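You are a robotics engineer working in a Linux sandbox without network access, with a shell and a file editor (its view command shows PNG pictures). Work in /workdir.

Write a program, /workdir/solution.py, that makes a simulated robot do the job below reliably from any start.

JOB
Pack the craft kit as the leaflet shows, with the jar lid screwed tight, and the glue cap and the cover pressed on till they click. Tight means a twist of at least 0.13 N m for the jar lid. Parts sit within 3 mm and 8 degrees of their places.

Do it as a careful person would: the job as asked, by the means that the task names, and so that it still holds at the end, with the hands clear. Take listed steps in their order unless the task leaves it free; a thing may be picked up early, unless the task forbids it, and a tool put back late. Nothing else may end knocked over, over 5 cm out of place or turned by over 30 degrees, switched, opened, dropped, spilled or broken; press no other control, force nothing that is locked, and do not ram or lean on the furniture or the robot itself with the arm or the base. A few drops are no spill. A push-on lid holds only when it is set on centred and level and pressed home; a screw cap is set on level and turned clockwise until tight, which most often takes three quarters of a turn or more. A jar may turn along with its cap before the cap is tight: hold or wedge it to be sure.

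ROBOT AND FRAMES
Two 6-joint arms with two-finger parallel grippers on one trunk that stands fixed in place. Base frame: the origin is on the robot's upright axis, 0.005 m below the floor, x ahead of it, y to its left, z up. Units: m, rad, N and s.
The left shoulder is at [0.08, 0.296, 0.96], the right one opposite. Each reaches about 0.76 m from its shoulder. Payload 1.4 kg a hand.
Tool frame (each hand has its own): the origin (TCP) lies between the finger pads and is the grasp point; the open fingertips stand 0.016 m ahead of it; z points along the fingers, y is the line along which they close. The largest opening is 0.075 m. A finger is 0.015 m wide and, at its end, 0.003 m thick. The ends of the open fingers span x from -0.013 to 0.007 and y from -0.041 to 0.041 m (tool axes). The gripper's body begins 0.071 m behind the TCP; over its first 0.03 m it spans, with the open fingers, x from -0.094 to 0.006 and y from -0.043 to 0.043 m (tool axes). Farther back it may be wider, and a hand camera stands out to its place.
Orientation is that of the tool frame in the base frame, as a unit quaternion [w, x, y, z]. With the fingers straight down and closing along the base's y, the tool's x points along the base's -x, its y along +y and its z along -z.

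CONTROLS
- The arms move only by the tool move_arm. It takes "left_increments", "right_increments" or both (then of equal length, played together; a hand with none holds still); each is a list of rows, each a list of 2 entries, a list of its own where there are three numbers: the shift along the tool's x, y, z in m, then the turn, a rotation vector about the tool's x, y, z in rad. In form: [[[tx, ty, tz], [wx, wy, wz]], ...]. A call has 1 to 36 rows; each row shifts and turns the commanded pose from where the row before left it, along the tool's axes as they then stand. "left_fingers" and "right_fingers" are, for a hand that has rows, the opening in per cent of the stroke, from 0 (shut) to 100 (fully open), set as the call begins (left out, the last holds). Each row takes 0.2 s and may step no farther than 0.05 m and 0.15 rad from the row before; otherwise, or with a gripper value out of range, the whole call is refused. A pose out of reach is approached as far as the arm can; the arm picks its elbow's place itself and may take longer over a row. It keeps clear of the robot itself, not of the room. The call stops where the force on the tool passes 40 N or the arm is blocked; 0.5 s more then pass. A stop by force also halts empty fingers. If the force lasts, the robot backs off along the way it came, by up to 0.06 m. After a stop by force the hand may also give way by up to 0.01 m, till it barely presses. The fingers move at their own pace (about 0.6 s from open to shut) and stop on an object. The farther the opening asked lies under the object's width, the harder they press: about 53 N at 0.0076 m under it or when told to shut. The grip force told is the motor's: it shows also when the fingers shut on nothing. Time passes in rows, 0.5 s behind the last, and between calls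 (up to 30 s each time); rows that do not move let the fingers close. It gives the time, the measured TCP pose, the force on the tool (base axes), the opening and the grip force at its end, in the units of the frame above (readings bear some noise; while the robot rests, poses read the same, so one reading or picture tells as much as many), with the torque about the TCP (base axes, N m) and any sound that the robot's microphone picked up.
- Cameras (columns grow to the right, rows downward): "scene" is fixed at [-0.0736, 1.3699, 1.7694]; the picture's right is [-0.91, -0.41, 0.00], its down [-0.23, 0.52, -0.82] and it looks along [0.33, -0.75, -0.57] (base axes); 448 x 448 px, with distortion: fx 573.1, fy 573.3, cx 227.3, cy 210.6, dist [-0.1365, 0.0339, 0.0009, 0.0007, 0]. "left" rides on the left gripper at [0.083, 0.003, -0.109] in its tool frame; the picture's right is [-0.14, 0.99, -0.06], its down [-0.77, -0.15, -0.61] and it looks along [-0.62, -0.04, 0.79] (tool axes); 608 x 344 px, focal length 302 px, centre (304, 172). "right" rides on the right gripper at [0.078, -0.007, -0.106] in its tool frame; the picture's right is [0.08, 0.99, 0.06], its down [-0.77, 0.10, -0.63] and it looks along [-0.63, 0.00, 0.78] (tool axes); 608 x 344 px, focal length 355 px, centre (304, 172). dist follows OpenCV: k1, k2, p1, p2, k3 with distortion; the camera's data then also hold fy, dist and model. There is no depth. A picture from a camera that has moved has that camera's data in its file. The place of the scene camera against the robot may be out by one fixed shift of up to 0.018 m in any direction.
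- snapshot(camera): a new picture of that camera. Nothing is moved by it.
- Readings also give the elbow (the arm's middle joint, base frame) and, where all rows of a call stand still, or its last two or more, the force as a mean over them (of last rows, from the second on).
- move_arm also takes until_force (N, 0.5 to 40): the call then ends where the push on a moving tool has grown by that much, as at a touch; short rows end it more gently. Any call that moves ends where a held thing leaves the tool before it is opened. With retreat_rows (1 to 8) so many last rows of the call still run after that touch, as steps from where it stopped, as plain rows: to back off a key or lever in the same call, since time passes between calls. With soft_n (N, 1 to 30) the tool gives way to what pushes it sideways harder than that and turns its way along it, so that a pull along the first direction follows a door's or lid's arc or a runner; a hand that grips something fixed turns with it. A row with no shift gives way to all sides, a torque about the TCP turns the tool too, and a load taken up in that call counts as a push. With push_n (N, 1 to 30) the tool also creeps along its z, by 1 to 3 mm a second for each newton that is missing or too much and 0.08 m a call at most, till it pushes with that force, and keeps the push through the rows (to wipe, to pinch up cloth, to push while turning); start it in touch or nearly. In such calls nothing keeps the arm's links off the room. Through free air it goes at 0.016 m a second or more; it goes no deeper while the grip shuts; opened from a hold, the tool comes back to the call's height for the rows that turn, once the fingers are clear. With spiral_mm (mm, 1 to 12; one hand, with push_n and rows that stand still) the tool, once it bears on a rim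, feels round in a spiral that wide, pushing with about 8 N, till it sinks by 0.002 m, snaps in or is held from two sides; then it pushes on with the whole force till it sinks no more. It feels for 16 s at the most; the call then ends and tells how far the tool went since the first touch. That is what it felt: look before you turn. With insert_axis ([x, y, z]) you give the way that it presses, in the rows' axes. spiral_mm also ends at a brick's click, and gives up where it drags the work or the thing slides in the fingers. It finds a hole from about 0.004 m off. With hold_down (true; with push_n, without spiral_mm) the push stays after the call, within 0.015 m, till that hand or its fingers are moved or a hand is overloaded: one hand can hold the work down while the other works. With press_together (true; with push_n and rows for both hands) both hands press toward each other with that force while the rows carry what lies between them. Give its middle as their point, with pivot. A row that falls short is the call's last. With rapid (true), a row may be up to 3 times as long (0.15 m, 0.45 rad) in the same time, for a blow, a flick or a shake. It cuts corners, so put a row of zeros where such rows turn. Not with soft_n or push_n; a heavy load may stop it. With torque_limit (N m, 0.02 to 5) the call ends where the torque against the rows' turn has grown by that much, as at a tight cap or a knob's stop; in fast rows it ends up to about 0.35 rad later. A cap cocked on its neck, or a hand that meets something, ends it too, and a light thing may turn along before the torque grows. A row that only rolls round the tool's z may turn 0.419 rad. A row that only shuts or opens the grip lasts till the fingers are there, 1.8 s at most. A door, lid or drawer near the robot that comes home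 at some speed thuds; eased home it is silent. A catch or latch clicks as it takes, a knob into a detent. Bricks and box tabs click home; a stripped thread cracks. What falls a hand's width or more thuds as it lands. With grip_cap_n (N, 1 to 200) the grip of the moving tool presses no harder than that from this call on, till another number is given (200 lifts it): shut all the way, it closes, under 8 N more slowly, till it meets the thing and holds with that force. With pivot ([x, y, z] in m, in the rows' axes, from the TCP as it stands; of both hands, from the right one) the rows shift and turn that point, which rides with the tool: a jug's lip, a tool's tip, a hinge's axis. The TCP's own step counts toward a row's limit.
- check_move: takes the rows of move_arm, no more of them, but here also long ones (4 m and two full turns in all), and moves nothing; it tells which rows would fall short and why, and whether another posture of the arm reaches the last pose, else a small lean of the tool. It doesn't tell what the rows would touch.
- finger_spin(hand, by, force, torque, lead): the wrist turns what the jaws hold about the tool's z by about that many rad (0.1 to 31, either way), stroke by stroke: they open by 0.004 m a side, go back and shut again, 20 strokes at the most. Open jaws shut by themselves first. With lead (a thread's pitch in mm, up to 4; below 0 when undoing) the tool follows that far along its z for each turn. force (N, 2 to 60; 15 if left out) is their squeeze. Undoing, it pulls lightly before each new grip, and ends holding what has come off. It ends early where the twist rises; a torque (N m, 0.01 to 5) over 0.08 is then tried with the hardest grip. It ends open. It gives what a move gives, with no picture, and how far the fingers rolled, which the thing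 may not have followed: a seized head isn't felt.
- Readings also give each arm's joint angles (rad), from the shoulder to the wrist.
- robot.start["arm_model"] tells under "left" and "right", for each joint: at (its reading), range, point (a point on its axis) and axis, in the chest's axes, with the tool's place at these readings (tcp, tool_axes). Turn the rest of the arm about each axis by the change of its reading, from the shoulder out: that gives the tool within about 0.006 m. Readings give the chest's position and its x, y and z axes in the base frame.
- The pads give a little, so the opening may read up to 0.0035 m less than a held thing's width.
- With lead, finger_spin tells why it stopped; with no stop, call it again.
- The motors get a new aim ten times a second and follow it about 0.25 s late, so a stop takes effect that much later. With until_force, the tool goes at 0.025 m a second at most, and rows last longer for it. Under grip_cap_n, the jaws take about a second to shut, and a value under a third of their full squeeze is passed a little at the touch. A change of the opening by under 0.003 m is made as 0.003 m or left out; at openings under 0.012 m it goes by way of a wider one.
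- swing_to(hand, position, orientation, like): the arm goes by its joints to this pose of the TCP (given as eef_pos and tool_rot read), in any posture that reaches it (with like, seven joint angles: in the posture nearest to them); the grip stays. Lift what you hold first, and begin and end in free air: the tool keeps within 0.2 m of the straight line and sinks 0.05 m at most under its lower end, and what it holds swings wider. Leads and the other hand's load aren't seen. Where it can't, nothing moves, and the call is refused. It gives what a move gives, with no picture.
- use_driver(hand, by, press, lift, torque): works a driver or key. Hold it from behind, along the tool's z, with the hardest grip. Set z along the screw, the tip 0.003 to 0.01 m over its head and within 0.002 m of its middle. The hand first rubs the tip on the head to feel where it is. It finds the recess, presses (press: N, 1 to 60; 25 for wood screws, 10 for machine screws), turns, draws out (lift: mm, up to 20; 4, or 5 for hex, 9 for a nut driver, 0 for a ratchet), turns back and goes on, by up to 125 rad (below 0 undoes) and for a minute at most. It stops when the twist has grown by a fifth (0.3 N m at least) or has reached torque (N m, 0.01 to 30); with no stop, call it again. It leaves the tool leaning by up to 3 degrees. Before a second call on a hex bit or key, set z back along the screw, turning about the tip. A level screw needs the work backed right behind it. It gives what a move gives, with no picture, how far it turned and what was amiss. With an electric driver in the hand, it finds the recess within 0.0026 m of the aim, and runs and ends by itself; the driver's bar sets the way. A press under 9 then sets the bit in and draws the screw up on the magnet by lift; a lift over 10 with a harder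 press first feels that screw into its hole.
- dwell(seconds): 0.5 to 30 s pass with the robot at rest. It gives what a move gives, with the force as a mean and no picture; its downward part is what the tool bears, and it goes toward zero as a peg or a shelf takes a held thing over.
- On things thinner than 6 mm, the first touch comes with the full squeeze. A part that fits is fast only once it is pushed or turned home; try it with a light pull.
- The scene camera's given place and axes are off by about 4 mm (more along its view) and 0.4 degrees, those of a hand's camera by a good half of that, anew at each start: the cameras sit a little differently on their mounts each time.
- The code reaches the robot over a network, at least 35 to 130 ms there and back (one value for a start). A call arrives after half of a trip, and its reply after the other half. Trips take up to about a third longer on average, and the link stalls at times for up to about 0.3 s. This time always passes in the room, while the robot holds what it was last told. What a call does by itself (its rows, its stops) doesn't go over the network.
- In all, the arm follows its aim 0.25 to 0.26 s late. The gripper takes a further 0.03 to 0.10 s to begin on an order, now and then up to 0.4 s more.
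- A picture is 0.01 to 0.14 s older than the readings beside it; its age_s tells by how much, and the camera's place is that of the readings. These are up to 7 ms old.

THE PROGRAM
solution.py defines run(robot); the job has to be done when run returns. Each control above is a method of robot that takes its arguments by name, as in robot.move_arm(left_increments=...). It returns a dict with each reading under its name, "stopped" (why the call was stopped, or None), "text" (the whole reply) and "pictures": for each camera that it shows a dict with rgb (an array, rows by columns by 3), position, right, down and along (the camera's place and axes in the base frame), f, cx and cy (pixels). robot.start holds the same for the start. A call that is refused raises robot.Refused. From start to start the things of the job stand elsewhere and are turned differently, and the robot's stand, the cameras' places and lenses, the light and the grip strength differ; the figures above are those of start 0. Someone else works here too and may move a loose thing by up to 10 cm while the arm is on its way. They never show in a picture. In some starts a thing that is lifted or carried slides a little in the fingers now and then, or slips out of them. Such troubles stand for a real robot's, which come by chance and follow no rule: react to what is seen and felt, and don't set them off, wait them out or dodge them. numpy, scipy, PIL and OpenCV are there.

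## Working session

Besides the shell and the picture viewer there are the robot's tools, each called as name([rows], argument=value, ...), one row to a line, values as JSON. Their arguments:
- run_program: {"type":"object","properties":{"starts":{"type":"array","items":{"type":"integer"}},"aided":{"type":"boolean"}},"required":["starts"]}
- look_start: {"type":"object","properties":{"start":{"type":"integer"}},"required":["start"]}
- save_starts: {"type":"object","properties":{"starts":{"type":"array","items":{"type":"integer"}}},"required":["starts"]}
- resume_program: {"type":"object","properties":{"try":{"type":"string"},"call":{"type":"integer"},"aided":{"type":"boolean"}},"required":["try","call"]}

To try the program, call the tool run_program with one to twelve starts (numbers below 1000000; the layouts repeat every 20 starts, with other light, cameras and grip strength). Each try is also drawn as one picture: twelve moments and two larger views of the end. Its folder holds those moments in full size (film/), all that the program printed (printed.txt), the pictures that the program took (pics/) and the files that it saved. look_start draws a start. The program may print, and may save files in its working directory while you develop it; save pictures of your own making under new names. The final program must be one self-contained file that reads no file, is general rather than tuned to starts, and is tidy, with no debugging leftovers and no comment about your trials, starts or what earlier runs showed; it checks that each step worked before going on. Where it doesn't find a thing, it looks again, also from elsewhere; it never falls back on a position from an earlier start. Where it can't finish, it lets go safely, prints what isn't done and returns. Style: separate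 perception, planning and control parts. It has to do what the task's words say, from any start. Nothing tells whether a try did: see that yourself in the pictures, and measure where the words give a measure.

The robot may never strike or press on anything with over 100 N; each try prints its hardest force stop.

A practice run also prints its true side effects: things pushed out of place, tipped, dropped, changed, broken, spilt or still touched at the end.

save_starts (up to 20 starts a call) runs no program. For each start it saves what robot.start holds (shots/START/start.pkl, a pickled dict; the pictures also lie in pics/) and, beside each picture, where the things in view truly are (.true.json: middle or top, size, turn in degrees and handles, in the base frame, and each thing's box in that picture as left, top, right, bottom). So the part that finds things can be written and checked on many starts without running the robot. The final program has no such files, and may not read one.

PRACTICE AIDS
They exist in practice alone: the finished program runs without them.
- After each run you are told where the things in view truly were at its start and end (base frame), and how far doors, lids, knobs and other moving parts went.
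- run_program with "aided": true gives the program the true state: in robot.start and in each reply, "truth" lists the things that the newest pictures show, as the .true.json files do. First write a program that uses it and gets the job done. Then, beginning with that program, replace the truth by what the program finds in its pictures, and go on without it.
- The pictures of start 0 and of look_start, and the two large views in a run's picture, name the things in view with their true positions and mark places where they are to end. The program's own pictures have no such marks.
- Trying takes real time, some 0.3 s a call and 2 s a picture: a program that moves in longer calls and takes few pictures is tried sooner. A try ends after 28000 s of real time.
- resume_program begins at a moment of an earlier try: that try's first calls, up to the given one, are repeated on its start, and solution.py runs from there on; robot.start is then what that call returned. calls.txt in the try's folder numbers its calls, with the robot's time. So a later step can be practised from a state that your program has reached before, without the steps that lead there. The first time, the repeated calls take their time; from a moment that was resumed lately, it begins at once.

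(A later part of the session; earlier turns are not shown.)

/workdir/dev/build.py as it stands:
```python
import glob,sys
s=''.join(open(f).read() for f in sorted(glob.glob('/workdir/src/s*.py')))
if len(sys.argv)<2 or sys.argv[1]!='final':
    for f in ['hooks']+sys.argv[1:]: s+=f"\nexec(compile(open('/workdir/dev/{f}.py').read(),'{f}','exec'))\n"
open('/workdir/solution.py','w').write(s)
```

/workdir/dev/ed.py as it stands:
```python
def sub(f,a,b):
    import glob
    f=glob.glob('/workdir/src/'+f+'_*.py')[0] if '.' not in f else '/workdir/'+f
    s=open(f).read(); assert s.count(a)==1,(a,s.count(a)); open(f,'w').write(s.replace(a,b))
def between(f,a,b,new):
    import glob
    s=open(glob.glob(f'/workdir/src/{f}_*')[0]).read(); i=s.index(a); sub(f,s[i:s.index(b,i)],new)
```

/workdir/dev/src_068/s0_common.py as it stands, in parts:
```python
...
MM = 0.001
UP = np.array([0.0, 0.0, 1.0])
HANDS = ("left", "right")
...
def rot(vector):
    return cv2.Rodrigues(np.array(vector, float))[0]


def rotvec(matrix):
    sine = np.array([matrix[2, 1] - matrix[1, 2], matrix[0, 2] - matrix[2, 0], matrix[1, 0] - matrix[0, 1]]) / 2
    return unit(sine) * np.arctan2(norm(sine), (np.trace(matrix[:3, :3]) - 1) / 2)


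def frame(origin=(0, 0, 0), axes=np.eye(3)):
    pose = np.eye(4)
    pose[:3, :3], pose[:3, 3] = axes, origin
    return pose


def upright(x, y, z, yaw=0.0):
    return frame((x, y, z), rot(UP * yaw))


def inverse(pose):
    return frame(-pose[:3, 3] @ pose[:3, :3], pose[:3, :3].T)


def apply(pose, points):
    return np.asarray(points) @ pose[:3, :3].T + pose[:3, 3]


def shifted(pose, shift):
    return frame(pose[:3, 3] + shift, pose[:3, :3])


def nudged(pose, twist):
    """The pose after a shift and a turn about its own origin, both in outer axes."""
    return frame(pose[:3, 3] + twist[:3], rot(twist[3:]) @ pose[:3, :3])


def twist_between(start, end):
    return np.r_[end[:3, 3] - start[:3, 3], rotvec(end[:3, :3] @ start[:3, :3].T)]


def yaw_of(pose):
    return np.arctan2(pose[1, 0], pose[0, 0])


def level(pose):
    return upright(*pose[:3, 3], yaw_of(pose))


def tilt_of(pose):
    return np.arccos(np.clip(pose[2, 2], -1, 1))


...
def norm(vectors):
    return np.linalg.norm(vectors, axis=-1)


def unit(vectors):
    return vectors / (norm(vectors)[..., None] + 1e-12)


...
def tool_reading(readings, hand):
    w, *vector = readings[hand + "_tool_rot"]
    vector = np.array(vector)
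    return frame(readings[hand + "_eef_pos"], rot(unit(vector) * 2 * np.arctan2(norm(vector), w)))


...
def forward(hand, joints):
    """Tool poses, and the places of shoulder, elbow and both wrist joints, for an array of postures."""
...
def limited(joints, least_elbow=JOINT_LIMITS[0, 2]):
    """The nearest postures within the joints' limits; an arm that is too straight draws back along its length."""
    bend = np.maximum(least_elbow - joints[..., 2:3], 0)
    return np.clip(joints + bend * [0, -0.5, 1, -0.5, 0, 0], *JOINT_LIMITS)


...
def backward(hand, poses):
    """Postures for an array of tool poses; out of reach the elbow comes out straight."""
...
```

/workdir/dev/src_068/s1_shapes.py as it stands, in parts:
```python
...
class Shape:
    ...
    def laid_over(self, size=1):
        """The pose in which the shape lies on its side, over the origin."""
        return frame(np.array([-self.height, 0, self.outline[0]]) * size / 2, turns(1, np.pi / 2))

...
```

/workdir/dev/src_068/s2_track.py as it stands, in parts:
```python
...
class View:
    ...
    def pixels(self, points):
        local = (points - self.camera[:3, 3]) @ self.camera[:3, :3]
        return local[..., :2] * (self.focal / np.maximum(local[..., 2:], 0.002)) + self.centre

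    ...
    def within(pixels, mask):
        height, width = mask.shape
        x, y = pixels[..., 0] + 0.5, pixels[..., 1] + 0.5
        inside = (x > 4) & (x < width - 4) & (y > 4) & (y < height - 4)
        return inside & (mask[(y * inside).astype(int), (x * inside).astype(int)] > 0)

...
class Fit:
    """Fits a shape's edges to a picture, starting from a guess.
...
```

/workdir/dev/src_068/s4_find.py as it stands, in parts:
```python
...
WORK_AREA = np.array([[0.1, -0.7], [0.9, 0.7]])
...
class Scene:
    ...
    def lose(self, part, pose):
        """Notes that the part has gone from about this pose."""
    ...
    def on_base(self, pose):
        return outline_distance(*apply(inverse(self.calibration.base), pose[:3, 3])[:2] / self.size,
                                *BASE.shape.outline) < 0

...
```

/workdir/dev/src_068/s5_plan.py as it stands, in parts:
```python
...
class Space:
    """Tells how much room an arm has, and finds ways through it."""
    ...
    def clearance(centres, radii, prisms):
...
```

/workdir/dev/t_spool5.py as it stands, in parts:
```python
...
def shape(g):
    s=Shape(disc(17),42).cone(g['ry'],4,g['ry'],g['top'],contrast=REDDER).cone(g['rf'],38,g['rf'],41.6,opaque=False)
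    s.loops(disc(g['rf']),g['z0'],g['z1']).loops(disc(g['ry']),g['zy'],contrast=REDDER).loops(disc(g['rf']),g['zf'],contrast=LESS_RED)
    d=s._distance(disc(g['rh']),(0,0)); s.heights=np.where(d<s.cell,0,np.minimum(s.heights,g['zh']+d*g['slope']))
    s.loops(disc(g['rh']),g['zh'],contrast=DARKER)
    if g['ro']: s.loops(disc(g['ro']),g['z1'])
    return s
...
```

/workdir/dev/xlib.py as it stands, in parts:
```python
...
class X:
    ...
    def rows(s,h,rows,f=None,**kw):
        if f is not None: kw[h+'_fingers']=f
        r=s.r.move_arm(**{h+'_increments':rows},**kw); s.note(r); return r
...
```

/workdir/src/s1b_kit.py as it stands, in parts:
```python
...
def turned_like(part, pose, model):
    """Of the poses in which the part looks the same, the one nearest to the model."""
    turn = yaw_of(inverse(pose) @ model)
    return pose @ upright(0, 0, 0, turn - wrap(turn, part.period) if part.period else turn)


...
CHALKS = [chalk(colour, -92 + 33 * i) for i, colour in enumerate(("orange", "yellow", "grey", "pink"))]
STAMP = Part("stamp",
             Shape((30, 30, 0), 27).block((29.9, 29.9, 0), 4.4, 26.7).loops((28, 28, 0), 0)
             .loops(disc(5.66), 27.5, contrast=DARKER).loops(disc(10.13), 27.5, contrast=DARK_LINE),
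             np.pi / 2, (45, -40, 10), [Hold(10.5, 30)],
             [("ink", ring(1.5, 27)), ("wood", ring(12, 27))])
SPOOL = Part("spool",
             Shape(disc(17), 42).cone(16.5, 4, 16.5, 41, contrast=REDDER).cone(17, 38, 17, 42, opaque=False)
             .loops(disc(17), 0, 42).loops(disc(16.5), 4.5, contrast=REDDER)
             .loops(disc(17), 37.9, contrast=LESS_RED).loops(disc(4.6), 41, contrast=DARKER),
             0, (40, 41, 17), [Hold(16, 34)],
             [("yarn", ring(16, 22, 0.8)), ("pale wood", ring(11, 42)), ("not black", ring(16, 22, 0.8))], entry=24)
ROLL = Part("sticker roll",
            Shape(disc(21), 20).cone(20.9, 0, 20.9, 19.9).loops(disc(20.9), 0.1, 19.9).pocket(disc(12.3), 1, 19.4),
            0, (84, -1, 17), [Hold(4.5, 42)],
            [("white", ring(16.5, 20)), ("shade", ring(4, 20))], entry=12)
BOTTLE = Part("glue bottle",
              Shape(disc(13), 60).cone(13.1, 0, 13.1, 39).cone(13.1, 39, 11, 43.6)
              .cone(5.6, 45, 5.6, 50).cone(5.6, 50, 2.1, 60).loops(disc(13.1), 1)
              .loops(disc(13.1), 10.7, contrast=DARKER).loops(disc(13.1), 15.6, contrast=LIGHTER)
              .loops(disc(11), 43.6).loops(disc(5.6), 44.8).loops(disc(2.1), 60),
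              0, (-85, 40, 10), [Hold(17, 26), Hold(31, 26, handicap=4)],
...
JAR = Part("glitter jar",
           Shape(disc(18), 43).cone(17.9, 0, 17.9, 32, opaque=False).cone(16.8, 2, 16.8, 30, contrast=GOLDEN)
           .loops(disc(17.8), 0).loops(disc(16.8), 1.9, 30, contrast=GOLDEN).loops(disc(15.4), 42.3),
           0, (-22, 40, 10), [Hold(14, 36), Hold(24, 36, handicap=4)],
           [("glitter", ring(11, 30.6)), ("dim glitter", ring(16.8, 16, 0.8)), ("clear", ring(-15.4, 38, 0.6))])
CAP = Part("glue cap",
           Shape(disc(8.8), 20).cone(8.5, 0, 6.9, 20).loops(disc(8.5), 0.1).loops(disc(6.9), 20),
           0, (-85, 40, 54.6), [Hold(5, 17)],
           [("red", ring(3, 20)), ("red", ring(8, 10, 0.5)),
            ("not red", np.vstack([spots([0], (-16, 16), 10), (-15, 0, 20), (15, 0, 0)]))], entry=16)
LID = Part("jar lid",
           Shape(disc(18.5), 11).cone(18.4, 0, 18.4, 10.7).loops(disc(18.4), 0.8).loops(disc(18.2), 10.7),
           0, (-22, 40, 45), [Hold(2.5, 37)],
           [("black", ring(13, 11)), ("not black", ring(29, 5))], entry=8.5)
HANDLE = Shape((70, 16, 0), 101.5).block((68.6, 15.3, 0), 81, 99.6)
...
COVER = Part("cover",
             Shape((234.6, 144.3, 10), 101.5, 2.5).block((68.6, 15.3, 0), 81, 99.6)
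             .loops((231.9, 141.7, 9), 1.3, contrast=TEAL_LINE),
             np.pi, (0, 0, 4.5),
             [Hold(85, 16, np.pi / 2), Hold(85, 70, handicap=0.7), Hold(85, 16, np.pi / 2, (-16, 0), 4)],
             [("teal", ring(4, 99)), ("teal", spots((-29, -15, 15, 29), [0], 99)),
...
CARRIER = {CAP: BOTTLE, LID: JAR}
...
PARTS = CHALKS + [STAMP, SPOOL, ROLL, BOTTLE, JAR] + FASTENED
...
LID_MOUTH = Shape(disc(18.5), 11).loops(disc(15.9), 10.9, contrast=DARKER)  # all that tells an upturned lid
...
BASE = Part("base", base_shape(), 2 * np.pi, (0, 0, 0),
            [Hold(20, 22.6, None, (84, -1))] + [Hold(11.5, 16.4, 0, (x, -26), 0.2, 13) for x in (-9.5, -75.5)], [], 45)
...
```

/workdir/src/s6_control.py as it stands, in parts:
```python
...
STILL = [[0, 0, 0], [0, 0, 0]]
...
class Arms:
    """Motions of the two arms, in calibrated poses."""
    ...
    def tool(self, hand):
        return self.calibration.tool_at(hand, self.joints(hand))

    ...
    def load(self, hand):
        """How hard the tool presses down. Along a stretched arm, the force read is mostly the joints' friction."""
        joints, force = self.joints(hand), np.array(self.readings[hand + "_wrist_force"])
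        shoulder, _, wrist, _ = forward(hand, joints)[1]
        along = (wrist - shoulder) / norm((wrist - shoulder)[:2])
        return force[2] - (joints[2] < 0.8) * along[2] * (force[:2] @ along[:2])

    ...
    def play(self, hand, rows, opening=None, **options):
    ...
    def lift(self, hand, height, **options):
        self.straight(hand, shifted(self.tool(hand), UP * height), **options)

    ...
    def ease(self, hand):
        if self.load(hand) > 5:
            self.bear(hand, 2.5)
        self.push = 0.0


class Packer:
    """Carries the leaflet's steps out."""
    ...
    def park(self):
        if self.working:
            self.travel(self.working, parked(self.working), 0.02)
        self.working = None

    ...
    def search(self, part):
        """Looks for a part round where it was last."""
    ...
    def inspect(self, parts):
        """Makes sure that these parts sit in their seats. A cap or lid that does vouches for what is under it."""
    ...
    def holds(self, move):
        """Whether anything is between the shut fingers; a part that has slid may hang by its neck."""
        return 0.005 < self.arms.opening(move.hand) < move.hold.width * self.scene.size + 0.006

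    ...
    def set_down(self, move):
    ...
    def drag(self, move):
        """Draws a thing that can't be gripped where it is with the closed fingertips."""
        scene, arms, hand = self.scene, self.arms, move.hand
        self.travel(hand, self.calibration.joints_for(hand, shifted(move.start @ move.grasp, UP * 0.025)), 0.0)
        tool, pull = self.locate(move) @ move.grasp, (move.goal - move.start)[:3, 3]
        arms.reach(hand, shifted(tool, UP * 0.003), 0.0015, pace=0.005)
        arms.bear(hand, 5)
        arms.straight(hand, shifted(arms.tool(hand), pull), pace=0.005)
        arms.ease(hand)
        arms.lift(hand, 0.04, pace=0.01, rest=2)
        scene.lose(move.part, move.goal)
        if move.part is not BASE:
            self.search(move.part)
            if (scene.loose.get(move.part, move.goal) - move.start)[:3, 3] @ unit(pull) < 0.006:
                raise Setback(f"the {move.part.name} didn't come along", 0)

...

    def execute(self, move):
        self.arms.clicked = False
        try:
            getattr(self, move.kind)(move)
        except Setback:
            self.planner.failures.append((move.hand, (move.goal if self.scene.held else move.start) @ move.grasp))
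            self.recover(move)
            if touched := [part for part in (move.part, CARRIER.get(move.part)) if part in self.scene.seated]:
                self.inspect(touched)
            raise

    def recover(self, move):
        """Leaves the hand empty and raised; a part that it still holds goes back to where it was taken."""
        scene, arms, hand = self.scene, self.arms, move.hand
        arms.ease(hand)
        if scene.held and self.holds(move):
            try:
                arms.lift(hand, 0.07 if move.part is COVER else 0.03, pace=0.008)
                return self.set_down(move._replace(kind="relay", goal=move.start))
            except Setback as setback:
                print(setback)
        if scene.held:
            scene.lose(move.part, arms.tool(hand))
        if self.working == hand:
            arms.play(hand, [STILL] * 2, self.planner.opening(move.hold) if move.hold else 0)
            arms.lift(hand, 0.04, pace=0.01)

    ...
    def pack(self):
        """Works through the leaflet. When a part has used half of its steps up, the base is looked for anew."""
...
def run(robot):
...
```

```bash
cd /workdir && cat src/s0_common.py; sed -n 85,141p src/s1_shapes.py
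```

```text
"""Packs the craft kit: the parts into the base, the glue cap and the jar lid on, the cover on.

Perception fits edge models of the parts to the hand cameras' pictures and calibrates the arms on the base.
Planning chooses the next move for the first part in the leaflet's order that isn't done.
Control carries that move out, checks it by sight, touch and sound, and backs out of it if it fails.
"""
import collections
import functools
import itertools
import re
from typing import NamedTuple

import cv2
import numpy as np
from scipy.spatial import ConvexHull

# ======================================================================================
# Geometry
# ======================================================================================

MM = 0.001
UP = np.array([0.0, 0.0, 1.0])
HANDS = ("left", "right")
FULL_OPENING = 0.075
TIP = 0.016


def rot(vector):
    return cv2.Rodrigues(np.array(vector, float))[0]


def rotvec(matrix):
    sine = np.array([matrix[2, 1] - matrix[1, 2], matrix[0, 2] - matrix[2, 0], matrix[1, 0] - matrix[0, 1]]) / 2
    return unit(sine) * np.arctan2(norm(sine), (np.trace(matrix[:3, :3]) - 1) / 2)


def frame(origin=(0, 0, 0), axes=np.eye(3)):
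    pose = np.eye(4)
    pose[:3, :3], pose[:3, 3] = axes, origin
    return pose


def upright(x, y, z, yaw=0.0):
    return frame((x, y, z), rot(UP * yaw))


def inverse(pose):
    return frame(-pose[:3, 3] @ pose[:3, :3], pose[:3, :3].T)


def apply(pose, points):
    return np.asarray(points) @ pose[:3, :3].T + pose[:3, 3]


def shifted(pose, shift):
    return frame(pose[:3, 3] + shift, pose[:3, :3])


def nudged(pose, twist):
    """The pose after a shift and a turn about its own origin, both in outer axes."""
    return frame(pose[:3, 3] + twist[:3], rot(twist[3:]) @ pose[:3, :3])


def twist_between(start, end):
    return np.r_[end[:3, 3] - start[:3, 3], rotvec(end[:3, :3] @ start[:3, :3].T)]


def yaw_of(pose):
    return np.arctan2(pose[1, 0], pose[0, 0])


def level(pose):
    return upright(*pose[:3, 3], yaw_of(pose))


def tilt_of(pose):
    return np.arccos(np.clip(pose[2, 2], -1, 1))


def wrap(angle, period=2 * np.pi):
    return (angle + period / 2) % period - period / 2


def norm(vectors):
    return np.linalg.norm(vectors, axis=-1)


def unit(vectors):
    return vectors / (norm(vectors)[..., None] + 1e-12)


def outline_distance(x, y, length, width, radius):
    """Signed distance to a rectangle with round corners that lies about the origin."""
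    a, b = np.abs(x) - length / 2 + radius, np.abs(y) - width / 2 + radius
    return np.hypot(np.maximum(a, 0), np.maximum(b, 0)) + np.minimum(np.maximum(a, b), 0) - radius


def tool_reading(readings, hand):
    w, *vector = readings[hand + "_tool_rot"]
    vector = np.array(vector)
    return frame(readings[hand + "_eef_pos"], rot(unit(vector) * 2 * np.arctan2(norm(vector), w)))


# ======================================================================================
# Arm kinematics. Joints: yaw, shoulder, elbow, wrist pitch, wrist side, roll.
# ======================================================================================

INWARD = {"left": -1, "right": 1}
ROOT = {hand: np.array([0.06, -0.3 * INWARD[hand], 0.96]) for hand in HANDS}
SHOULDER, UPPER_ARM, FOREARM, WRIST, HAND, TCP_OFFSET, ELBOW_ZERO = 0.02, 0.264, 0.2522, 0.0739, 0.1664, 0.044, 0.24
JOINT_LIMITS = np.array([[-1.6, -1.2, 0.12, -1.52, -1.45, -2.03], [1.6, 2.0, 2.7, 1.52, 1.45, 2.03]])
JOINT_STIFFNESS = np.array([250, 380, 300, 25, 20, 9])


def turns(axis, angles):
    """Rotation matrices about the x, y or z axis (0, 1, 2) for an array of angles."""
    i, j = (axis + 1) % 3, (axis + 2) % 3
    result = np.zeros(np.shape(angles) + (3, 3))
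    result[..., axis, axis] = 1
    result[..., i, i] = result[..., j, j] = np.cos(angles)
    result[..., j, i], result[..., i, j] = np.sin(angles), -np.sin(angles)
    return result


def frames(origins, axes):
    poses = np.zeros(np.broadcast_shapes(np.shape(origins)[:-1], axes.shape[:-2]) + (4, 4))
    poses[..., :3, :3], poses[..., :3, 3], poses[..., 3, 3] = axes, origins, 1
    return poses


def forward(hand, joints):
    """Tool poses, and the places of shoulder, elbow and both wrist joints, for an array of postures."""
    yaw, shoulder, elbow, pitch, side, roll = np.moveaxis(joints, -1, 0)
    heading, pitch = turns(2, yaw), shoulder + elbow + ELBOW_ZERO + pitch
    chain = [ROOT[hand] + SHOULDER * heading[..., 0]]
    for length, angle in ((UPPER_ARM, shoulder), (FOREARM, shoulder + elbow), (WRIST, pitch)):
        chain.append(chain[-1] + length * (heading @ turns(1, angle))[..., 2])
    axes = heading @ turns(1, pitch) @ turns(0, -side) @ turns(2, roll)
    return frames(chain[-1] + axes @ [TCP_OFFSET, 0, HAND], axes), np.stack(chain, -2)


def limited(joints, least_elbow=JOINT_LIMITS[0, 2]):
    """The nearest postures within the joints' limits; an arm that is too straight draws back along its length."""
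    bend = np.maximum(least_elbow - joints[..., 2:3], 0)
    return np.clip(joints + bend * [0, -0.5, 1, -0.5, 0, 0], *JOINT_LIMITS)


def give(hand, joints):
    """How far each joint's aim has to lie beyond its reading for the tool to press straight down with 1 N."""
    heights = forward(hand, joints[..., None, :] + 1e-4 * np.eye(7, 6))[0][..., 2, 3]
    return (heights[..., 6:] - heights[..., :6]) / 1e-4 / JOINT_STIFFNESS


def backward(hand, poses):
    """Postures for an array of tool poses; out of reach the elbow comes out straight."""
    wrist = poses[..., :3, 3] - poses[..., :3, :3] @ [TCP_OFFSET, 0, HAND] - ROOT[hand]
    yaw = np.arctan2(wrist[..., 1], wrist[..., 0])
    axes = turns(2, -yaw) @ poses[..., :3, :3]
    side = np.arcsin(np.clip(axes[..., 1, 2], -1, 1))
    pitch = np.arctan2(axes[..., 0, 2], axes[..., 2, 2]) % (2 * np.pi)
    out, up = norm(wrist[..., :2]) - SHOULDER - WRIST * np.sin(pitch), wrist[..., 2] - WRIST * np.cos(pitch)
    elbow = np.arccos(np.clip((out**2 + up**2 - UPPER_ARM**2 - FOREARM**2) / (2 * UPPER_ARM * FOREARM), -1, 1))
    shoulder = np.arctan2(out, up) - np.arctan2(FOREARM * np.sin(elbow), UPPER_ARM + FOREARM * np.cos(elbow))
    rest = turns(0, side) @ turns(1, -pitch) @ axes
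    roll = np.arctan2(rest[..., 1, 0], rest[..., 0, 0])
    return np.stack([yaw, shoulder, elbow, pitch - shoulder - elbow - ELBOW_ZERO, side, roll], -1)


        marks = np.vstack(marks)
        return marks[self.shows(marks[:, :3], eye)]

    def shows(self, points, eye):
        steps = np.r_[0.7, 1.4, np.arange(2, 14), np.arange(14, 60, 3)]
        rays = points[:, None] + unit(eye - points)[:, None] * steps[:, None]
        i, j = (np.clip((rays[..., k] - self.grid[k].flat[0]) / self.cell + 0.5, 0, self.heights.shape[k] - 1)
                for k in (0, 1))
        below = rays[..., 2] < np.clip(points[:, 2:], 0, 1.5)
        return (below | (rays[..., 2] > self.heights[i.astype(int), j.astype(int)])).all(1)


class Tipped(Shape):
    """A shape laid over by a quarter turn about its y axis."""

    def __init__(self, shape):
        super().__init__((shape.height, shape.outline[1], 0), shape.outline[0])
        self.standing = shape

    def edges(self, eye):
        pose = self.standing.laid_over()
        marks = self.standing.edges(apply(inverse(pose), eye))
        return np.c_[apply(pose, marks[:, :3]), marks[:, 3:6] @ pose[:3, :3].T, marks[:, 6:]]


class Group:
    """Shapes that stand together and hide each other. A member is (shape, place, stride); stride 0 only hides."""

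    def __init__(self, members):
        self.members = members

    def edges(self, eye):
        marks = np.vstack([shape.edges(eye - at)[::stride] + np.r_[at, np.zeros(7)]
                           for shape, at, stride in self.members if stride])
        return marks[self.shows(marks[:, :3], eye)]

    def shows(self, points, eye):
        shows = np.ones(len(points), bool)
        for shape, at, _ in self.members:
            near = shows & (outline_distance(*(points[:, :2] - at[:2]).T, *shape.outline) < 2 * shape.height)
            shows[near] = shape.shows(points[near] - at, eye - at)
        return shows


def _spread(length, step):
    count = round(length / step)
    return (np.arange(count) + 0.5) / max(count, 1)


def _line(a, b, places, contrast):
    return np.r_[a, unit(b - a), contrast] + places[:, None] * np.r_[b - a, np.zeros(7)]


def disc(radius):
    return 2 * radius, 2 * radius, radius
```

```bash
cd /workdir/dev && cat data.py | head -50; python - <<'E'
import pickle
L=pickle.load(open('layouts.pkl','rb')); print(type(L),len(L)); k=list(L)[0]; print(k if isinstance(L,list) else (k,L[k]))
s=pickle.load(open('/workdir/shots/1000/start.pkl','rb')); print(list(s), list(s['pictures']['left']))
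E
cat t_plan.py
```

```text
# views of aided runs with the true poses of the parts (through the base fit)
from models import *
TN={STAMP:'stamp block',SPOOL:'yarn spool',ROLL:'sticker roll',BOTTLE:'glue bottle',JAR:'glitter jar',CAP:'bottle cap',LID:'jar lid',COVER:'kit cover',BASE:'kit base'}
ALL=[s for p in PARTS+[BASE] for s in p.stances]; N={p.name:p for p in ALL}
def fits(d):
    F=[]; f=open(d+'/fits.pkl','rb')
    try:
        while 1: F.append(pickle.load(f))
    except EOFError: return F
def scene_of(st):
    sc=Scene(); C=sc.calibration
    C.state,C.covariance,C.mounts=st['state'].copy(),st['cov'].copy(),st['mounts']; sc.loose={N[n]:x for n,x in st['loose'].items()}; sc.seated={N[n]:x for n,x in st['seated'].items()}
    sc.base_found=True; sc.fast={N[n] for n in st['fast']}; sc.held=N.get(st['held']); sc.in_hand=st['in_hand']; return sc
def raw(d,i): return pickle.load(open(f'{d}/v{i:03d}.pkl','rb'))
@functools.cache
def tints(d):
    C=Calibration(); C.see_table([get(d,i,False)[0] for i in survey_ids(d)]); return C.table_colours
def survey_ids(d):
    k=next(i for i in range(1,8) if raw(d,i)['st'][raw(d,i)['cam']+'_opening']<0.02); return range(k,k+16)
def get(d,i,tint=True):
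    s=raw(d,i); s['pic']['rgb']=cv2.imdecode(s['pic']['rgb'],1); v=View(s['pic'],s['st'],s['cam']); v.rgb=s['pic']['rgb']; v.id=i; v.truth=s['truth']
    sc=scene_of(s['state']); sc.calibration.table_colours=tints(d) if tint else {}; sc.calibration.place(v); return v,sc
def true_in_base(v,part,near):
    b=[t for t in v.truth if t['name']=='kit base']; ts=[t for t in v.truth if t['name']==TN.get(part,'chalk pastel')]
    if not b or not ts: return None,None
    b=b[0]; B=upright(*b['centre'][:2],(b['foot_top_z'][0]+b['centre'][2]-b['size'][2]/2)/2,np.radians(b['yaw']))
    P=[(inverse(B)@upright(*t['centre'][:2],(t['centre'][2]+sum(t['foot_top_z']))/3-t['size'][2]/2,np.radians(t['yaw'])),t) for t in ts]
    return min(P,key=lambda p:norm((p[0]-near)[:3,3]))
def rundirs(*pats): return [d for p in pats for d in sorted(glob.glob(f'/workdir/runs/{p}*'))]
<class 'dict'> 20
(0, {'kit base': {'name': 'kit base', 'centre': [0.588, 0.074, 0.764], 'size': [0.228, 0.143, 0.039], 'yaw': -92.0, 'tilt': 0, 'foot_top_z': [0.745, 0.784], 'box': [162, 212, 216, 249]}, 'chalk0': {'name': 'chalk pastel', 'centre': [0.464, 0.04, 0.752], 'size': [0.014, 0.063, 0.014], 'yaw': -100.0, 'tilt': 0, 'foot_top_z': [0.745, 0.759], 'box': [214, 229, 227, 239]}, 'chalk1': {'name': 'chalk pastel', 'centre': [0.415, -0.121, 0.752], 'size': [0.014, 0.063, 0.014], 'yaw': 105.0, 'tilt': 0, 'foot_top_z': [0.745, 0.759], 'box': [243, 216, 258, 222]}, 'chalk2': {'name': 'chalk pastel', 'centre': [0.414, 0.426, 0.752], 'size': [0.014, 0.063, 0.014], 'yaw': 3.0, 'tilt': 0, 'foot_top_z': [0.745, 0.759], 'box': [174, 283, 186, 297]}, 'chalk3': {'name': 'chalk pastel', 'centre': [0.472, 0.243, 0.752], 'size': [0.014, 0.063, 0.014], 'yaw': -157.0, 'tilt': 0, 'foot_top_z': [0.745, 0.759], 'box': [190, 253, 197, 265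]}, 'glue bottle': {'name': 'glue bottle', 'centre': [0.67, 0.228, 0.773], 'size': [0.025, 0.025, 0.057], 'yaw': 165.0, 'tilt': 0, 'foot_top_z': [0.745, 0.802], 'box': [150, 232, 157, 246]}, 'glitter jar': {'name': 'glitter jar', 'centre': [0.417, 0.175, 0.765], 'size': [0.034, 0.034, 0.041], 'yaw': -108.0, 'tilt': 0, 'foot_top_z': [0.745, 0.786], 'box': [211, 245, 220, 259]}, 'yarn spool': {'name': 'yarn spool', 'centre': [0.345, 0.202, 0.765], 'size': [0.032, 0.032, 0.04], 'yaw': -150.0, 'tilt': 0, 'foot_top_z': [0.745, 0.785], 'box': [224, 254, 232, 267]}, 'sticker roll': {'name': 'sticker roll', 'centre': [0.47, -0.014, 0.754], 'size': [0.04, 0.04, 0.019], 'yaw': 114.0, 'tilt': 0, 'foot_top_z': [0.745, 0.764], 'box': [228, 222, 232, 231]}, 'stamp block': {'name': 'stamp block', 'centre': [0.578, 0.331, 0.758], 'size': [0.029, 0.029, 0.026], 'yaw': -127.0, 'tilt': 0, 'foot_top_z': [0.745, 0.771], 'box': [153, 256, 162, 267]}, 'bottle cap': {'name': 'bottle cap', 'centre': [0.363, -0.214, 0.754], 'size': [0.017, 0.017, 0.019], 'yaw': -15.0, 'tilt': 0, 'foot_top_z': [0.745, 0.764]}, 'jar lid': {'name': 'jar lid', 'centre': [0.78, -0.135, 0.75], 'size': [0.035, 0.035, 0.01], 'yaw': 38.0, 'tilt': 0, 'foot_top_z': [0.745, 0.755], 'box': [177, 194, 184, 199]}, 'kit cover': {'name': 'kit cover', 'centre': [0.546, -0.215, 0.793], 'size': [0.223, 0.137, 0.097], 'yaw': -65.0, 'tilt': 0, 'foot_top_z': [0.745, 0.841], 'box': [217, 177, 250, 216]}, 'venus ball': {'name': 'venus ball', 'centre': [0.359, 0.626, 0.77], 'size': [0.028, 0.028, 0.027], 'yaw': -89.0, 'tilt': 0, 'foot_top_z': [0.757, 0.784], 'box': [156, 322, 165, 330]}, 'saturn ball': {'name': 'saturn ball', 'centre': [0.442, 0.638, 0.774], 'size': [0.044, 0.044, 0.035], 'yaw': -89.0, 'tilt': 0, 'foot_top_z': [0.757, 0.792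], 'box': [131, 313, 144, 324]}, 'jupiter ball': {'name': 'jupiter ball', 'centre': [0.535, 0.599, 0.78], 'size': [0.046, 0.046, 0.045], 'yaw': -100.0, 'tilt': 1, 'foot_top_z': [0.756, 0.803], 'box': [62, 400, 95, 435]}, 'leaflet': {'name': 'leaflet', 'centre': [0.85, 0.134, 0.888], 'size': [0.454, 0.208, 0.287], 'yaw': -85.0, 'tilt': 0, 'foot_top_z': [0.745, 1.032]}})
['stopped', 'text', 'time', 'left_eef_pos', 'left_tool_rot', 'left_wrist_force', 'left_moment', 'left_opening', 'left_gripper_force', 'left_joint angles', 'left_elbow', 'right_eef_pos', 'right_tool_rot', 'right_wrist_force', 'right_moment', 'right_opening', 'right_gripper_force', 'right_joint angles', 'right_elbow', 'chest position', 'chest axes', 'pictures', 'arm_model'] ['position', 'right', 'down', 'along', 'f', 'cx', 'cy', 'age_s', 'rgb']
from models import *
import sys,time
L=pickle.load(open('/workdir/dev/layouts.pkl','rb'))
def setup(k,seed=0):
    D=L[k]; sc=Scene(); C=sc.calibration; b=D['kit base']; z=b['foot_top_z'][0]; rng=np.random.default_rng(seed*20+k)
    if seed: C.state[:30]+=rng.normal(size=30)*np.sqrt(np.diag(C.covariance))[:30]*np.r_[([.8]*6+[.1]*6)*2,[.5]*6]
    C.state[C.BASE]=*b['centre'][:2],z,np.radians(b['yaw']); C.state[C.SCALE]=b['size'][0]/.24; o=rng.permutation(4)
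    for n,t in D.items():
        p=CHALKS[o[int(n[5])]] if n.startswith('chalk') else TN.get(n)
        if p and p is not BASE: sc.loose[p]=upright(*t['centre'][:2],z,np.radians(t.get('yaw') or 0))
    C.mounts=pickle.load(open("/workdir/runs/029_start127/state_514.pkl","rb"))["mounts"]
    sp=Space(sc); sp.learn(); return sc,sp,Planner(sc,sp)
def sim(k,seed):
    sc,sp,pl=setup(k,seed); C=sc.calibration; t0=time.time(); out=[]; Q={h:parked(h) for h in HANDS}
    def do(m):
        a,b=m.start@m.grasp,m.goal@m.grasp; sh=0
        if m.hold:
            _,sh=sp.route(m.hand,Q[m.hand],C.joints_for(m.hand,moved(a,pl.standoff(m.part,m.hold,a))),pl.opening(m.hold))
            if m.part is not BASE:
                sc.loose.pop(m.part); up=UP*(0.075 if m.part is COVER and (m.kind=='seat') else .035)
                sh=max(sh,sp.route(m.hand,C.joints_for(m.hand,moved(a,UP*.035)),C.joints_for(m.hand,moved(b,up)),m.hold.width*sc.size,sc.hull(m.part,inverse(m.grasp)))[1])
        for h in HANDS: Q[h]=parked(h)
        Q[m.hand]=C.joints_for(m.hand,moved(b,UP*.04))
        out.append(f"{''.join(w[:2] for w in m.part.name.split())}{'!' if (m.kind=='seat') else '>' if m.hold else '~'}{m.hand[0]}{np.arccos(min(1,-m.grasp[2,2]))*57:.0f}{'e' if m.hold and m.hold.width>60 else ''}"+(f":{m.cost:.0f}" if m.cost>2.5 else '')+(f"[{sh*1000:.0f}]" if sh>.004 else ''))
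        if m.part is BASE: C.loosen_base(0,m.goal)
        elif (m.kind=='seat'): sc.seated[m.part]=sc.place(m.part); sc.fast.add(m.part)
        else: sc.loose[m.part]=m.goal
    for p in PARTS:
        for i in range(14 if p is PARTS[0] else 9):
            m=pl.next_move(p)
            if m: do(m)
            if not m or m.kind=='seat': break
        if p not in sc.seated: out.append('FAIL '+p.name)
        if p is LID and not pl.stroke(): out.append('NOSTROKE')
    out=[o for o in out if '!' not in o or ':' in o or '[' in o or o[:2]=='co']
    print(k,f'{time.time()-t0:.0f}s',len(out)-1,' '.join(out),flush=True)
if __name__=='__main__':
    for k in eval(sys.argv[1]): sim(k%20,k//20)
```

```bash
cd /workdir/dev && cat > e_.py <<'E'
from ed import *
sub('s6', """            self.search(move.part)
""", """            self.search(move.part.stances[0])
""")
E
python e_.py
cat > fuzz.py <<'E'
# logic fuzz: kinematic robot, made-up perception, many troubles; reports exceptions other than Setback
import glob,sys,pickle,time,traceback,os,builtins
os.environ['OMP_NUM_THREADS']='1'; os.environ['OPENBLAS_NUM_THREADS']='1'
for f in sorted(glob.glob('/workdir/src/s*.py')): exec(compile(open(f).read(),f,'exec'))
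cv2.setNumThreads(0)
COV=set(); mon=sys.monitoring; mon.use_tool_id(1,'c')
def _line_cb(code,line):
    if '/src/' in code.co_filename: COV.add((code.co_filename,line))
    return mon.DISABLE
mon.register_callback(1,mon.events.LINE,_line_cb); mon.set_events(1,mon.events.LINE)
L=pickle.load(open('/workdir/dev/layouts.pkl','rb')); S=pickle.load(open('/workdir/shots/1000/start.pkl','rb'))
TN={'stamp block':STAMP,'yarn spool':SPOOL,'sticker roll':ROLL,'glue bottle':BOTTLE,'glitter jar':JAR,'bottle cap':CAP,'jar lid':LID,'kit cover':COVER,'kit base':BASE}
ALL=[s for p in PARTS+[BASE] for s in p.stances]
class W: pass
def chance(p): return W.rng.random()<p*W.trouble
def where(part):
    st,pose=W.things[part]
    if W.held and W.held[0] is part: return st,W.P.arms.tool(W.held[1])@W.held[2]
    if pose is None: return st,where(BASE)[1]@frame(part.seat*W.size)
    return st,pose
def scatter(part,xy,radius,topple):
    for k in range(200):
        p=upright(*(xy+W.rng.uniform(-1,1,2)*(radius+k*.001)),W.z,W.rng.uniform(-3.14,3.14)) if part not in (BASE,COVER) else shifted(level(where(part)[1]),np.r_[W.rng.uniform(-1,1,2)*radius,W.z-where(part)[1][2,3]])
        rim=apply(p,np.vstack([part.shape.rim*f for f in (1.05,.8,.6,.4,.2)])*W.size)+UP*.003
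        pr=[(where(o)[1],np.multiply(where(o)[0].shape.outline,W.size),.03) for o in W.things if o is not part and W.things[o][1] is not None]
        if p[0,3]>.16 and Space.clearance(rim,0.,pr)>.002: break
    else: p=upright(*where(part)[1][:2,3],W.z,yaw_of(where(part)[1]))
    W.things[part]=(part.stances[W.rng.integers(len(part.stances))] if topple else W.things[part][0],p)
class Robot:
    class Refused(Exception): pass
    def __init__(s): s.start=dict(S); s.r=dict(S)
    def snapshot(s,camera):
        p=S['pictures'][camera]; T=tool_reading(s.r,camera)@inverse(tool_reading(S,camera))
        return {'pictures':{camera:dict(p,position=apply(T,p['position']),**{k:T[:3,:3]@p[k] for k in('right','down','along')})}}
    def move_arm(s,**k):
        h='left' if 'left_increments' in k else 'right'; rows=k[h+'_increments']; W.calls+=1
        assert 1<=len(rows)<=36 and np.isfinite(rows).all()
        if max(norm(np.array(rows)[:,0]))>.05 or max(norm(np.array(rows)[:,1]))>.15: W.log.append('LONGROW'); raise s.Refused('row too long')
        if chance(.001): raise s.Refused('no')
        T=tool_reading(s.r,h); stop=None; text=''; m=W.move
        if chance(.004): stop='force'; rows=rows[:len(rows)//2]
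        if 'torque_limit' in k and (W.P.screwed>W.tight): stop='torque grew'; rows=rows[:1]
        for t,w in rows: T=T@frame(t,rot(w))
        T=forward(h,limited(backward(h,T)))[0]; v=rotvec(T) if np.trace(T[:3,:3])>-.9 else cv2.Rodrigues(T[:3,:3])[0].ravel()
        s.r=dict(s.r); s.r[h+'_eef_pos']=T[:3,3]; s.r[h+'_tool_rot']=np.r_[np.cos(norm(v)/2),unit(v)*np.sin(norm(v)/2)]
        f=k.get(h+'_fingers'); mine=W.held and W.held[1]==h
        if f is not None:
            o=f/100*.075
            if mine and o>s.r[h+'_opening']:
                part=W.held[0]; st,pose=where(part); W.held=None; seat=where(BASE)[1]@frame(part.seat*W.size)
                if part is BASE: W.things[part]=(st,upright(*pose[:2,3],W.z,yaw_of(pose)))
                elif norm((seat-pose)[:2,3])<.005 and st is part and not chance(.04): W.things[part]=(st,None if not chance(.03) else nudged(seat,np.r_[0,0,.006,.1,.1,0]))
                elif pose[2,3]>W.z+.05 or W.P.scene.on_base(pose) or chance(.03): W.log.append('DROP '+part.name); W.things[part]=(st,pose); scatter(part,pose[:2,3],.05,True)
                elif st.righted and tilt_of(pose)>.78: W.things[part]=(st.righted,upright(*apply(pose,UP*st.shape.height*W.size/2)[:2],W.z,yaw_of(pose@st.righted.shape.laid_over(W.size))))
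                else: W.things[part]=(st,upright(*pose[:2,3],W.z,yaw_of(pose)))
                s.r[h+'_opening']=o
            elif not mine:
                s.r[h+'_opening']=o
                if 'grip_cap_n' in k and m and m.hold:
                    part=m.part.stances[0]; st,pose=where(part); tool=W.P.arms.tool(h)
                    if norm((tool@inverse(m.grasp)-pose)[:3,3])<.03 and not chance(.02):
                        s.r[h+'_opening']=m.hold.width*W.size-.001
                        if m.kind!='screw': W.held=(part,h,inverse(tool)@pose)
        elif mine and W.held[0] is not BASE and len(rows)>3 and chance(.02):
            part=W.held[0]; W.things[part]=where(part); W.held=None; scatter(part,T[:2,3],.12,True); stop='the held thing left the tool'; s.r[h+'_opening']=0
        if chance(.004):
            ps=[p for p in W.things if W.things[p][1] is not None and not(W.held and W.held[0] is p)]
            if ps: p=ps[W.rng.integers(len(ps))]; scatter(p,where(p)[1][:2,3],.07,False)
        if W.pressing and not chance(.5): text='heard: a click'
        s.r.update(stopped=stop,text=text); return s.r
def _bear(s,h,force):
    W.pressing=True
    try: s.play(h,[STILL])
    finally: W.pressing=False
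    m=W.move
    if m and m.kind=='drag' and force==5 and not chance(.25):
        p=m.part.stances[0]; W.things[p]=(where(p)[0],shifted(where(p)[1],(m.goal-m.start)[:3,3]))
Arms.bear=_bear
def visible(view,st,pose,mask=None):
    pts=apply(pose,st.shape.hull*W.size); return view.within(view.pixels(pts),view.free if mask is None else mask).mean()
def _fit(s,view,shape,size,guess,leeway,hidden_by=(),search=0,spread=3,axes=np.eye(3)):
    s.view,s.shape,s.size,s.guess,s.pose,s.mask=view,shape,size,guess,guess,view.free
    assert np.isfinite(guess).all() and len(leeway)==6
    s.covariance=np.eye(6)*1e-7; s.quality,s.count,s.share=.8,300,1.
    sh=shape.members[0][0] if isinstance(shape,Group) else shape
    if sh is LID_MOUTH: s.quality=.7*(where(LID)[0] is LID.stances[-1]); return
    st=COVER if sh is HANDLE else next((x for x in ALL if x.shape is sh),None)
    if st is None: return
    s.share=min(1,1.5*visible(view,st,guess)); s.count=int(400*s.share); s.quality=.15*(s.count>0)
    if st is BASE or W.held and W.held[0] is st.stances[0]: s.share=max(s.share,.7*(norm((guess-view.camera)[:2,3])<.22)); s.count=int(600*s.share)
    real,pose=where(st.stances[0])
    if real.shape is sh and s.count and not chance(.02):
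        pose=turned_like(st,pose,guess); d=twist_between(guess,pose)
        if norm(d[:3])<.006+.0007*search+(.02 if st is BASE else 0) and norm(d[3:])<.3: s.pose=pose; s.quality=.8-(.2 if (np.abs(d)>6*np.array(leeway)+1e-3).any() and st is not BASE else 0)
    elif chance(.002): s.quality=.6
Fit.__init__=_fit; Fit.departure=lambda s:2*chance(.05)
def colour_score(view,patches,size,places,yaws,mask): return np.ones(len(places))
def candidates(view,part,size,table,area,count):
    st,pose=where(part.stances[0])
    return [upright(*pose[:2,3],table,yaw_of(pose))]*bool(st.shape is part.shape and visible(view,st,pose)>.2 and (pose[:2,3]>area[0]).all() and (pose[:2,3]<area[1]).all())
def base_candidates(view,size,table,area=WORK_AREA):
    p=where(BASE)[1]; return visible(view,BASE,p),[upright(*p[:2,3],table,yaw_of(p)+f) for f in (0,np.pi)]
_ex=Packer.execute
def _execute(s,m):
    W.move=m; W.log.append(f'<{m.kind} {m.part.name}>'); W.moves+=1
    _ex(s,m)
Packer.execute=_execute
_step=Packer.step
def _stp(s,part):
    try: _step(s,part)
    except Setback: raise
    except Exception: W.crashes.append(traceback.format_exc()); raise
    finally:
        if W.held: W.log.append('STILLHELD')
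Packer.step=_stp
def print(*a): W.log.append(' '.join(map(str,a)))
def episode(seed):
    W.rng=np.random.default_rng(seed); D=L[seed%20]; b=D['kit base']; W.z=b['foot_top_z'][0]; W.size=.97*MM; W.things={}
    W.held=W.move=None; W.pressing=False; W.log=[]; W.crashes=[]; W.calls=W.moves=0; W.trouble=TROUBLE or W.rng.choice([.3,1,2]); W.tight=W.rng.choice([5,5,5,9,1,30] if not TROUBLE else [5,9])
    for n,t in D.items():
        p=CHALKS[int(n[5])] if n.startswith('chalk') else TN.get(n)
        if p: W.things[p]=(p,upright(*t['centre'][:2],W.z,np.radians(t.get('yaw') or 0)))
    for p in PARTS[:-1]:
        if chance(.15): scatter(p,where(p)[1][:2,3],.12,True)
    t=time.time(); init=Packer.__init__
    def _init(s,r): init(s,r); W.P=s
    Packer.__init__=_init
    try: run(Robot())
    except Exception: W.crashes.append(traceback.format_exc())
    Packer.__init__=init
    open(f'/tmp/fz_{seed}.txt','w').write('\n'.join(W.log+W.crashes)+'\n'+'\n'.join(f'{where(p)[0].name} {where(p)[1][:3,3].round(3)} {W.things[p][1] is None}' for p in W.things))
    wrong=[p.name for p in PARTS if W.things[p][1] is not None]
    builtins.print(seed,f'tr{W.trouble} tight{W.tight} {time.time()-t:.0f}s mv{W.moves}',W.log[-2][:40] if wrong else '','|',W.log[-1][:30],wrong[:1],*{l for l in W.log if l in('STILLHELD','LONGROW')},'HELDATEND'*bool(W.held),'CRASH '+' / '.join(W.crashes[0].strip().split('\n')[-4:])[:330] if W.crashes else '',flush=True)
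    pickle.dump(COV,open(f'/tmp/cov_{os.getpid()}.pkl','wb'))
if __name__=='__main__':
    TROUBLE=float(sys.argv[2]) if len(sys.argv)>2 else 0
    for k in eval(sys.argv[1]): episode(k)
E
(timeout 500 python fuzz.py "range(0,6)" > /tmp/fa.txt 2>&1 &) ; timeout 500 python fuzz.py "range(6,12)"; sleep 5; cat /tmp/fa.txt
```

```text
6 tr1.0 tight9 113s mv35 no way to get at the jar lid | Not done: jar lid, cover ['glue cap']  
7 tr2.0 tight9 82s mv54 the cover has moved | Not done: glue cap, jar lid, c ['glue bottle']  
8 tr2.0 tight5 46s mv40 force | Not done: glue cap, jar lid, c ['glue cap']  
9 tr1.0 tight30 28s mv48 <screw jar lid> | Not done: jar lid, cover ['cover']  
10 tr2.0 tight30 89s mv59 refused: no | Not done: glue cap, jar lid, c ['glue cap']  
11 tr0.3 tight5 22s mv31 DROP cover | The kit is packed. ['cover']  
0 tr2.0 tight9 69s mv30 no way to get at the glue bottle | Not done: glue bottle, glitter ['glue bottle']  
1 tr1.0 tight9 38s mv39  | The kit is packed. []  
2 tr2.0 tight5 67s mv57 the glue cap can't be lined up | Not done: glue cap, jar lid, c ['glue cap']  
3 tr2.0 tight5 22s mv15 force | Not done: orange chalk, yellow ['orange chalk']  
4 tr2.0 tight30 42s mv34 refused: no | Not done: glue cap, jar lid, c ['glue cap']  
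5 tr2.0 tight1 85s mv50 the held thing left the tool | Not done: glue cap, jar lid, c ['glue cap']  
```

```bash
cd /tmp && for k in 2 3 8; do echo "== $k"; head -n -13 fz_$k.txt | tail -32 | tr '\n' '|' | cut -c1-1100; echo; done; for k in 0 6; do echo "== $k"; head -n -13 fz_$k.txt | tail -10 | tr '\n' '|'; echo; tail -13 fz_$k.txt | grep False; done
```

```text
== 2
<relay lying glitter jar>|<seat glitter jar>|the fingers missed the glitter jar|<seat glitter jar>|the held thing left the tool|<seat glitter jar>|refused: no|<seat glitter jar>|<relay glue cap>|force|<relay glue cap>|<seat glue cap>|force|<seat glue cap>|the glue cap can't be lined up|<seat glue cap>|DROP glue cap|the glue cap can't be lined up|<relay lying glue cap>|<seat glue cap>|refused: no|<seat glue cap>|force|<seat glue cap>|force|<seat glue cap>|the glue cap doesn't go in|<seat glue cap>|the glue cap can't be lined up|<seat glue cap>|the glue cap can't be lined up|Not done: glue cap, jar lid, cover|

== 3
<relay grey chalk>|<relay pink chalk>|<relay spool>|force|<relay spool>|the held thing left the tool|<relay spool>|<slide base>|<seat orange chalk>|the held thing left the tool|<seat orange chalk>|the glue bottle has moved|force|<seat orange chalk>|the base has moved|<slide base>|<seat orange chalk>|the lying sticker roll has moved|<seat orange chalk>|the held thing left the tool|<seat orange chalk>|the orange chalk can't be lined up|<relay orange chalk>|<seat orange chalk>|force|Not done: orange chalk, yellow chalk, grey chalk, pink chalk, stamp, spool, sticker roll, glue bottle, glitter jar, glue cap, jar lid, cover|

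== 8
<relay sticker roll>|<seat sticker roll>|<seat glue bottle>|the glue bottle has moved|<seat glue bottle>|<seat glitter jar>|the cover has moved|<seat glitter jar>|<seat glue cap>|the held thing left the tool|<relay upturned glue cap>|the held thing left the tool|<seat glue cap>|the cover has moved|<seat glue cap>|the glue cap doesn't go in|<seat glue cap>|the fingers missed the glue cap|<seat glue cap>|force|<seat glue cap>|refused: no|<seat glue cap>|force|<seat glue cap>|force|<seat glue cap>|refused: no|<seat glue cap>|DROP glue cap|force|Not done: glue cap, jar lid, cover|

== 0
<seat glue bottle>|DROP glue bottle|force|<seat glue bottle>|the glue bottle isn't where it was|no way to get at the glue bottle|force|force|no way to get at the glue bottle|Not done: glue bottle, glitter jar, glue cap, jar lid, cover|
base [0.387 0.054 0.745] False
lying glue bottle [0.481 0.152 0.745] False
glitter jar [0.5   0.299 0.745] False
glue cap [ 0.363 -0.214  0.745] False
jar lid [ 0.761 -0.248  0.745] False
cover [ 0.578 -0.233  0.745] False
== 6
force|<drag lying jar lid>|<drag lying jar lid>|<drag lying jar lid>|<drag lying jar lid>|force|<drag lying jar lid>|the lying jar lid has moved|no way to get at the jar lid|Not done: jar lid, cover|
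base [ 0.402 -0.121  0.748] False
glue cap [ 0.491 -0.056  0.748] False
lying jar lid [ 0.176 -0.011  0.748] False
cover [ 0.656 -0.305  0.748] False
```

```bash
cd /workdir/dev && cat > e_.py <<'E'
from ed import *
between('s6', "    def execute(self, move):", "        if scene.held:\n            scene.lose(move.part, arms.tool(hand))", '''    def execute(self, move):
        """Carries a move out. Whatever goes wrong, the hand backs out of it."""
        self.arms.clicked = False
        try:
            getattr(self, move.kind)(move)
        except Exception:
            self.planner.failures.append((move.hand, (move.goal if self.scene.held else move.start) @ move.grasp))
            self.recover(move)
            if touched := [part for part in (move.part, CARRIER.get(move.part)) if part in self.scene.seated]:
                self.inspect(touched)
            raise

    def recover(self, move):
        """Leaves the hand empty and raised; a part that it still holds goes back to where it was taken."""
        scene, arms, hand = self.scene, self.arms, move.hand
        try:
            arms.ease(hand)
            if scene.held and self.holds(move):
                arms.lift(hand, 0.07 if move.part is COVER else 0.03, pace=0.008)
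                return self.set_down(move._replace(kind="relay", goal=move.start))
        except Setback as setback:
            print(setback)
''')
sub('s6', """            except Setback as setback:
                budget[part] -= setback.weight
                print(setback)
        self.park()
""", """            except Exception as trouble:
                budget[part] -= trouble.weight if isinstance(trouble, Setback) else 6
                print(trouble)
        self.park()
""")
E
python e_.py; sed -i 's/^class W: pass/DEAD_BAND[:]=0\nclass W: pass/; s/W.rng.choice(\[.3,1,2\])/W.rng.choice([.5,1,1.5])/' fuzz.py
sed -i 's/and st is part and not chance(.04): W.things\[part\]=(st,None if not chance(.03)/and st is part and (part in (CAP,COVER) or not chance(.04)): W.things[part]=(st,None if part in (CAP,COVER) or not chance(.03)/' fuzz.py
(nice python fuzz.py "range(12,200)" > /tmp/fa.txt 2>&1 &)
sed -n 195,258p ../runs/073_start397/calls.txt | awk '{printf "%s:%s%s ", $1, $2, substr($4,1,1)}'; ls ../runs/073_start397/pics | wc -l
```

```text
195:297.5s 196:299.7m 197:299.8s 198:302.8m 199:302.9s 200:305.1m 201:306.0m 202:306.1s 203:308.9m 204:309.0s 205:311.2m 206:312.2m 207:314.5m 208:314.6s 209:318.6m 210:318.7s 211:319.7m 212:319.8s 213:322.6m 214:324.6m 215:324.6s 216:326.8m 217:326.9s 218:329.2m 219:330.5m 220:332.7m 221:336.5m 222:336.6s 223:343.1m 224:343.1s 225:349.4m 226:352.1m 227:352.1s 228:354.3m 229:354.4s 230:357.4m 231:357.4s 232:359.8m 233:359.8s 234:361.9m 235:361.9s 236:364.3m 237:364.3s 238:366.7m 239:366.8s 240:369.8m 241:369.8s 242:372.8m 243:375.0m 244:375.0s 245:377.2m 246:377.3s 247:380.3m 248:380.3s 249:382.7m 250:382.8s 251:384.8m 252:384.8s 253:387.2m 254:387.2s 255:389.6m 256:389.7s 257:392.6m 258:392.7s 220
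```

```bash
cd /workdir/dev && cat > x_mid.py <<'E'
def MAIN(P):
    for p in CHALKS+[STAMP]: P.scene.seated[p]=p.seat
    for h in HANDS: P.arms.play(h,[STILL]*3,0.075)
    P.planner.rounds=1
    P.pack()
E
python build.py x_mid
```

```text
(no output)
```

resume_program(try="073_start397", call=287)

```text
start 397: the program ran to its end; ended at 4320 s after 1677 calls; force stops 0; side effects: none; picture: runs/074_start397/film.png
truly, at the start (base frame, m): kit base middle [0.405, -0.136, 0.763], turned -83.0 degrees; chalk pastel middle [0.211, -0.072, 0.75], turned 46.0 degrees; chalk pastel middle [0.429, 0.109, 0.75], turned 60.0 degrees; chalk pastel middle [0.486, 0.098, 0.75], turned 154.0 degrees; chalk pastel middle [0.537, -0.041, 0.75], turned -38.0 degrees; glue bottle middle [0.231, 0.193, 0.772], turned 124.0 degrees; glitter jar middle [0.318, 0.166, 0.764], turned 92.0 degrees; yarn spool middle [0.207, -0.23, 0.763], turned -139.0 degrees; sticker roll middle [0.379, 0.026, 0.753], turned 156.0 degrees; stamp block middle [0.538, -0.135, 0.756], turned -2.0 degrees; bottle cap middle [0.252, 0.08, 0.753], turned -135.0 degrees; jar lid middle [0.293, -0.189, 0.749], turned 83.0 degrees; kit cover middle [0.39, -0.448, 0.792], turned -41.0 degrees; leaflet middle [0.726, -0.103, 0.882], turned -92.0 degrees
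truly, at the end (base frame, m): kit base middle [0.416, -0.131, 0.763], turned -82.0 degrees; chalk pastel middle [0.38, -0.047, 0.76], turned 98.0 degrees; chalk pastel middle [0.384, -0.078, 0.76], turned 98.0 degrees; chalk pastel middle [0.388, -0.11, 0.76], turned 98.0 degrees; chalk pastel middle [0.392, -0.141, 0.76], turned -83.0 degrees; glue bottle middle [0.231, 0.193, 0.772], turned 124.0 degrees; glitter jar middle [0.318, 0.166, 0.764], turned 92.0 degrees; yarn spool middle [0.17, -0.247, 0.759], turned -73.0 degrees; sticker roll middle [0.379, 0.026, 0.753], turned 156.0 degrees; stamp block middle [0.384, -0.179, 0.766], turned 7.0 degrees; bottle cap middle [0.252, 0.08, 0.753], turned -135.0 degrees; jar lid middle [0.274, -0.076, 0.749], turned 98.0 degrees; kit cover middle [0.39, -0.448, 0.792], turned -41.0 degrees
the lying spool didn't come along
the lying spool didn't come along
```

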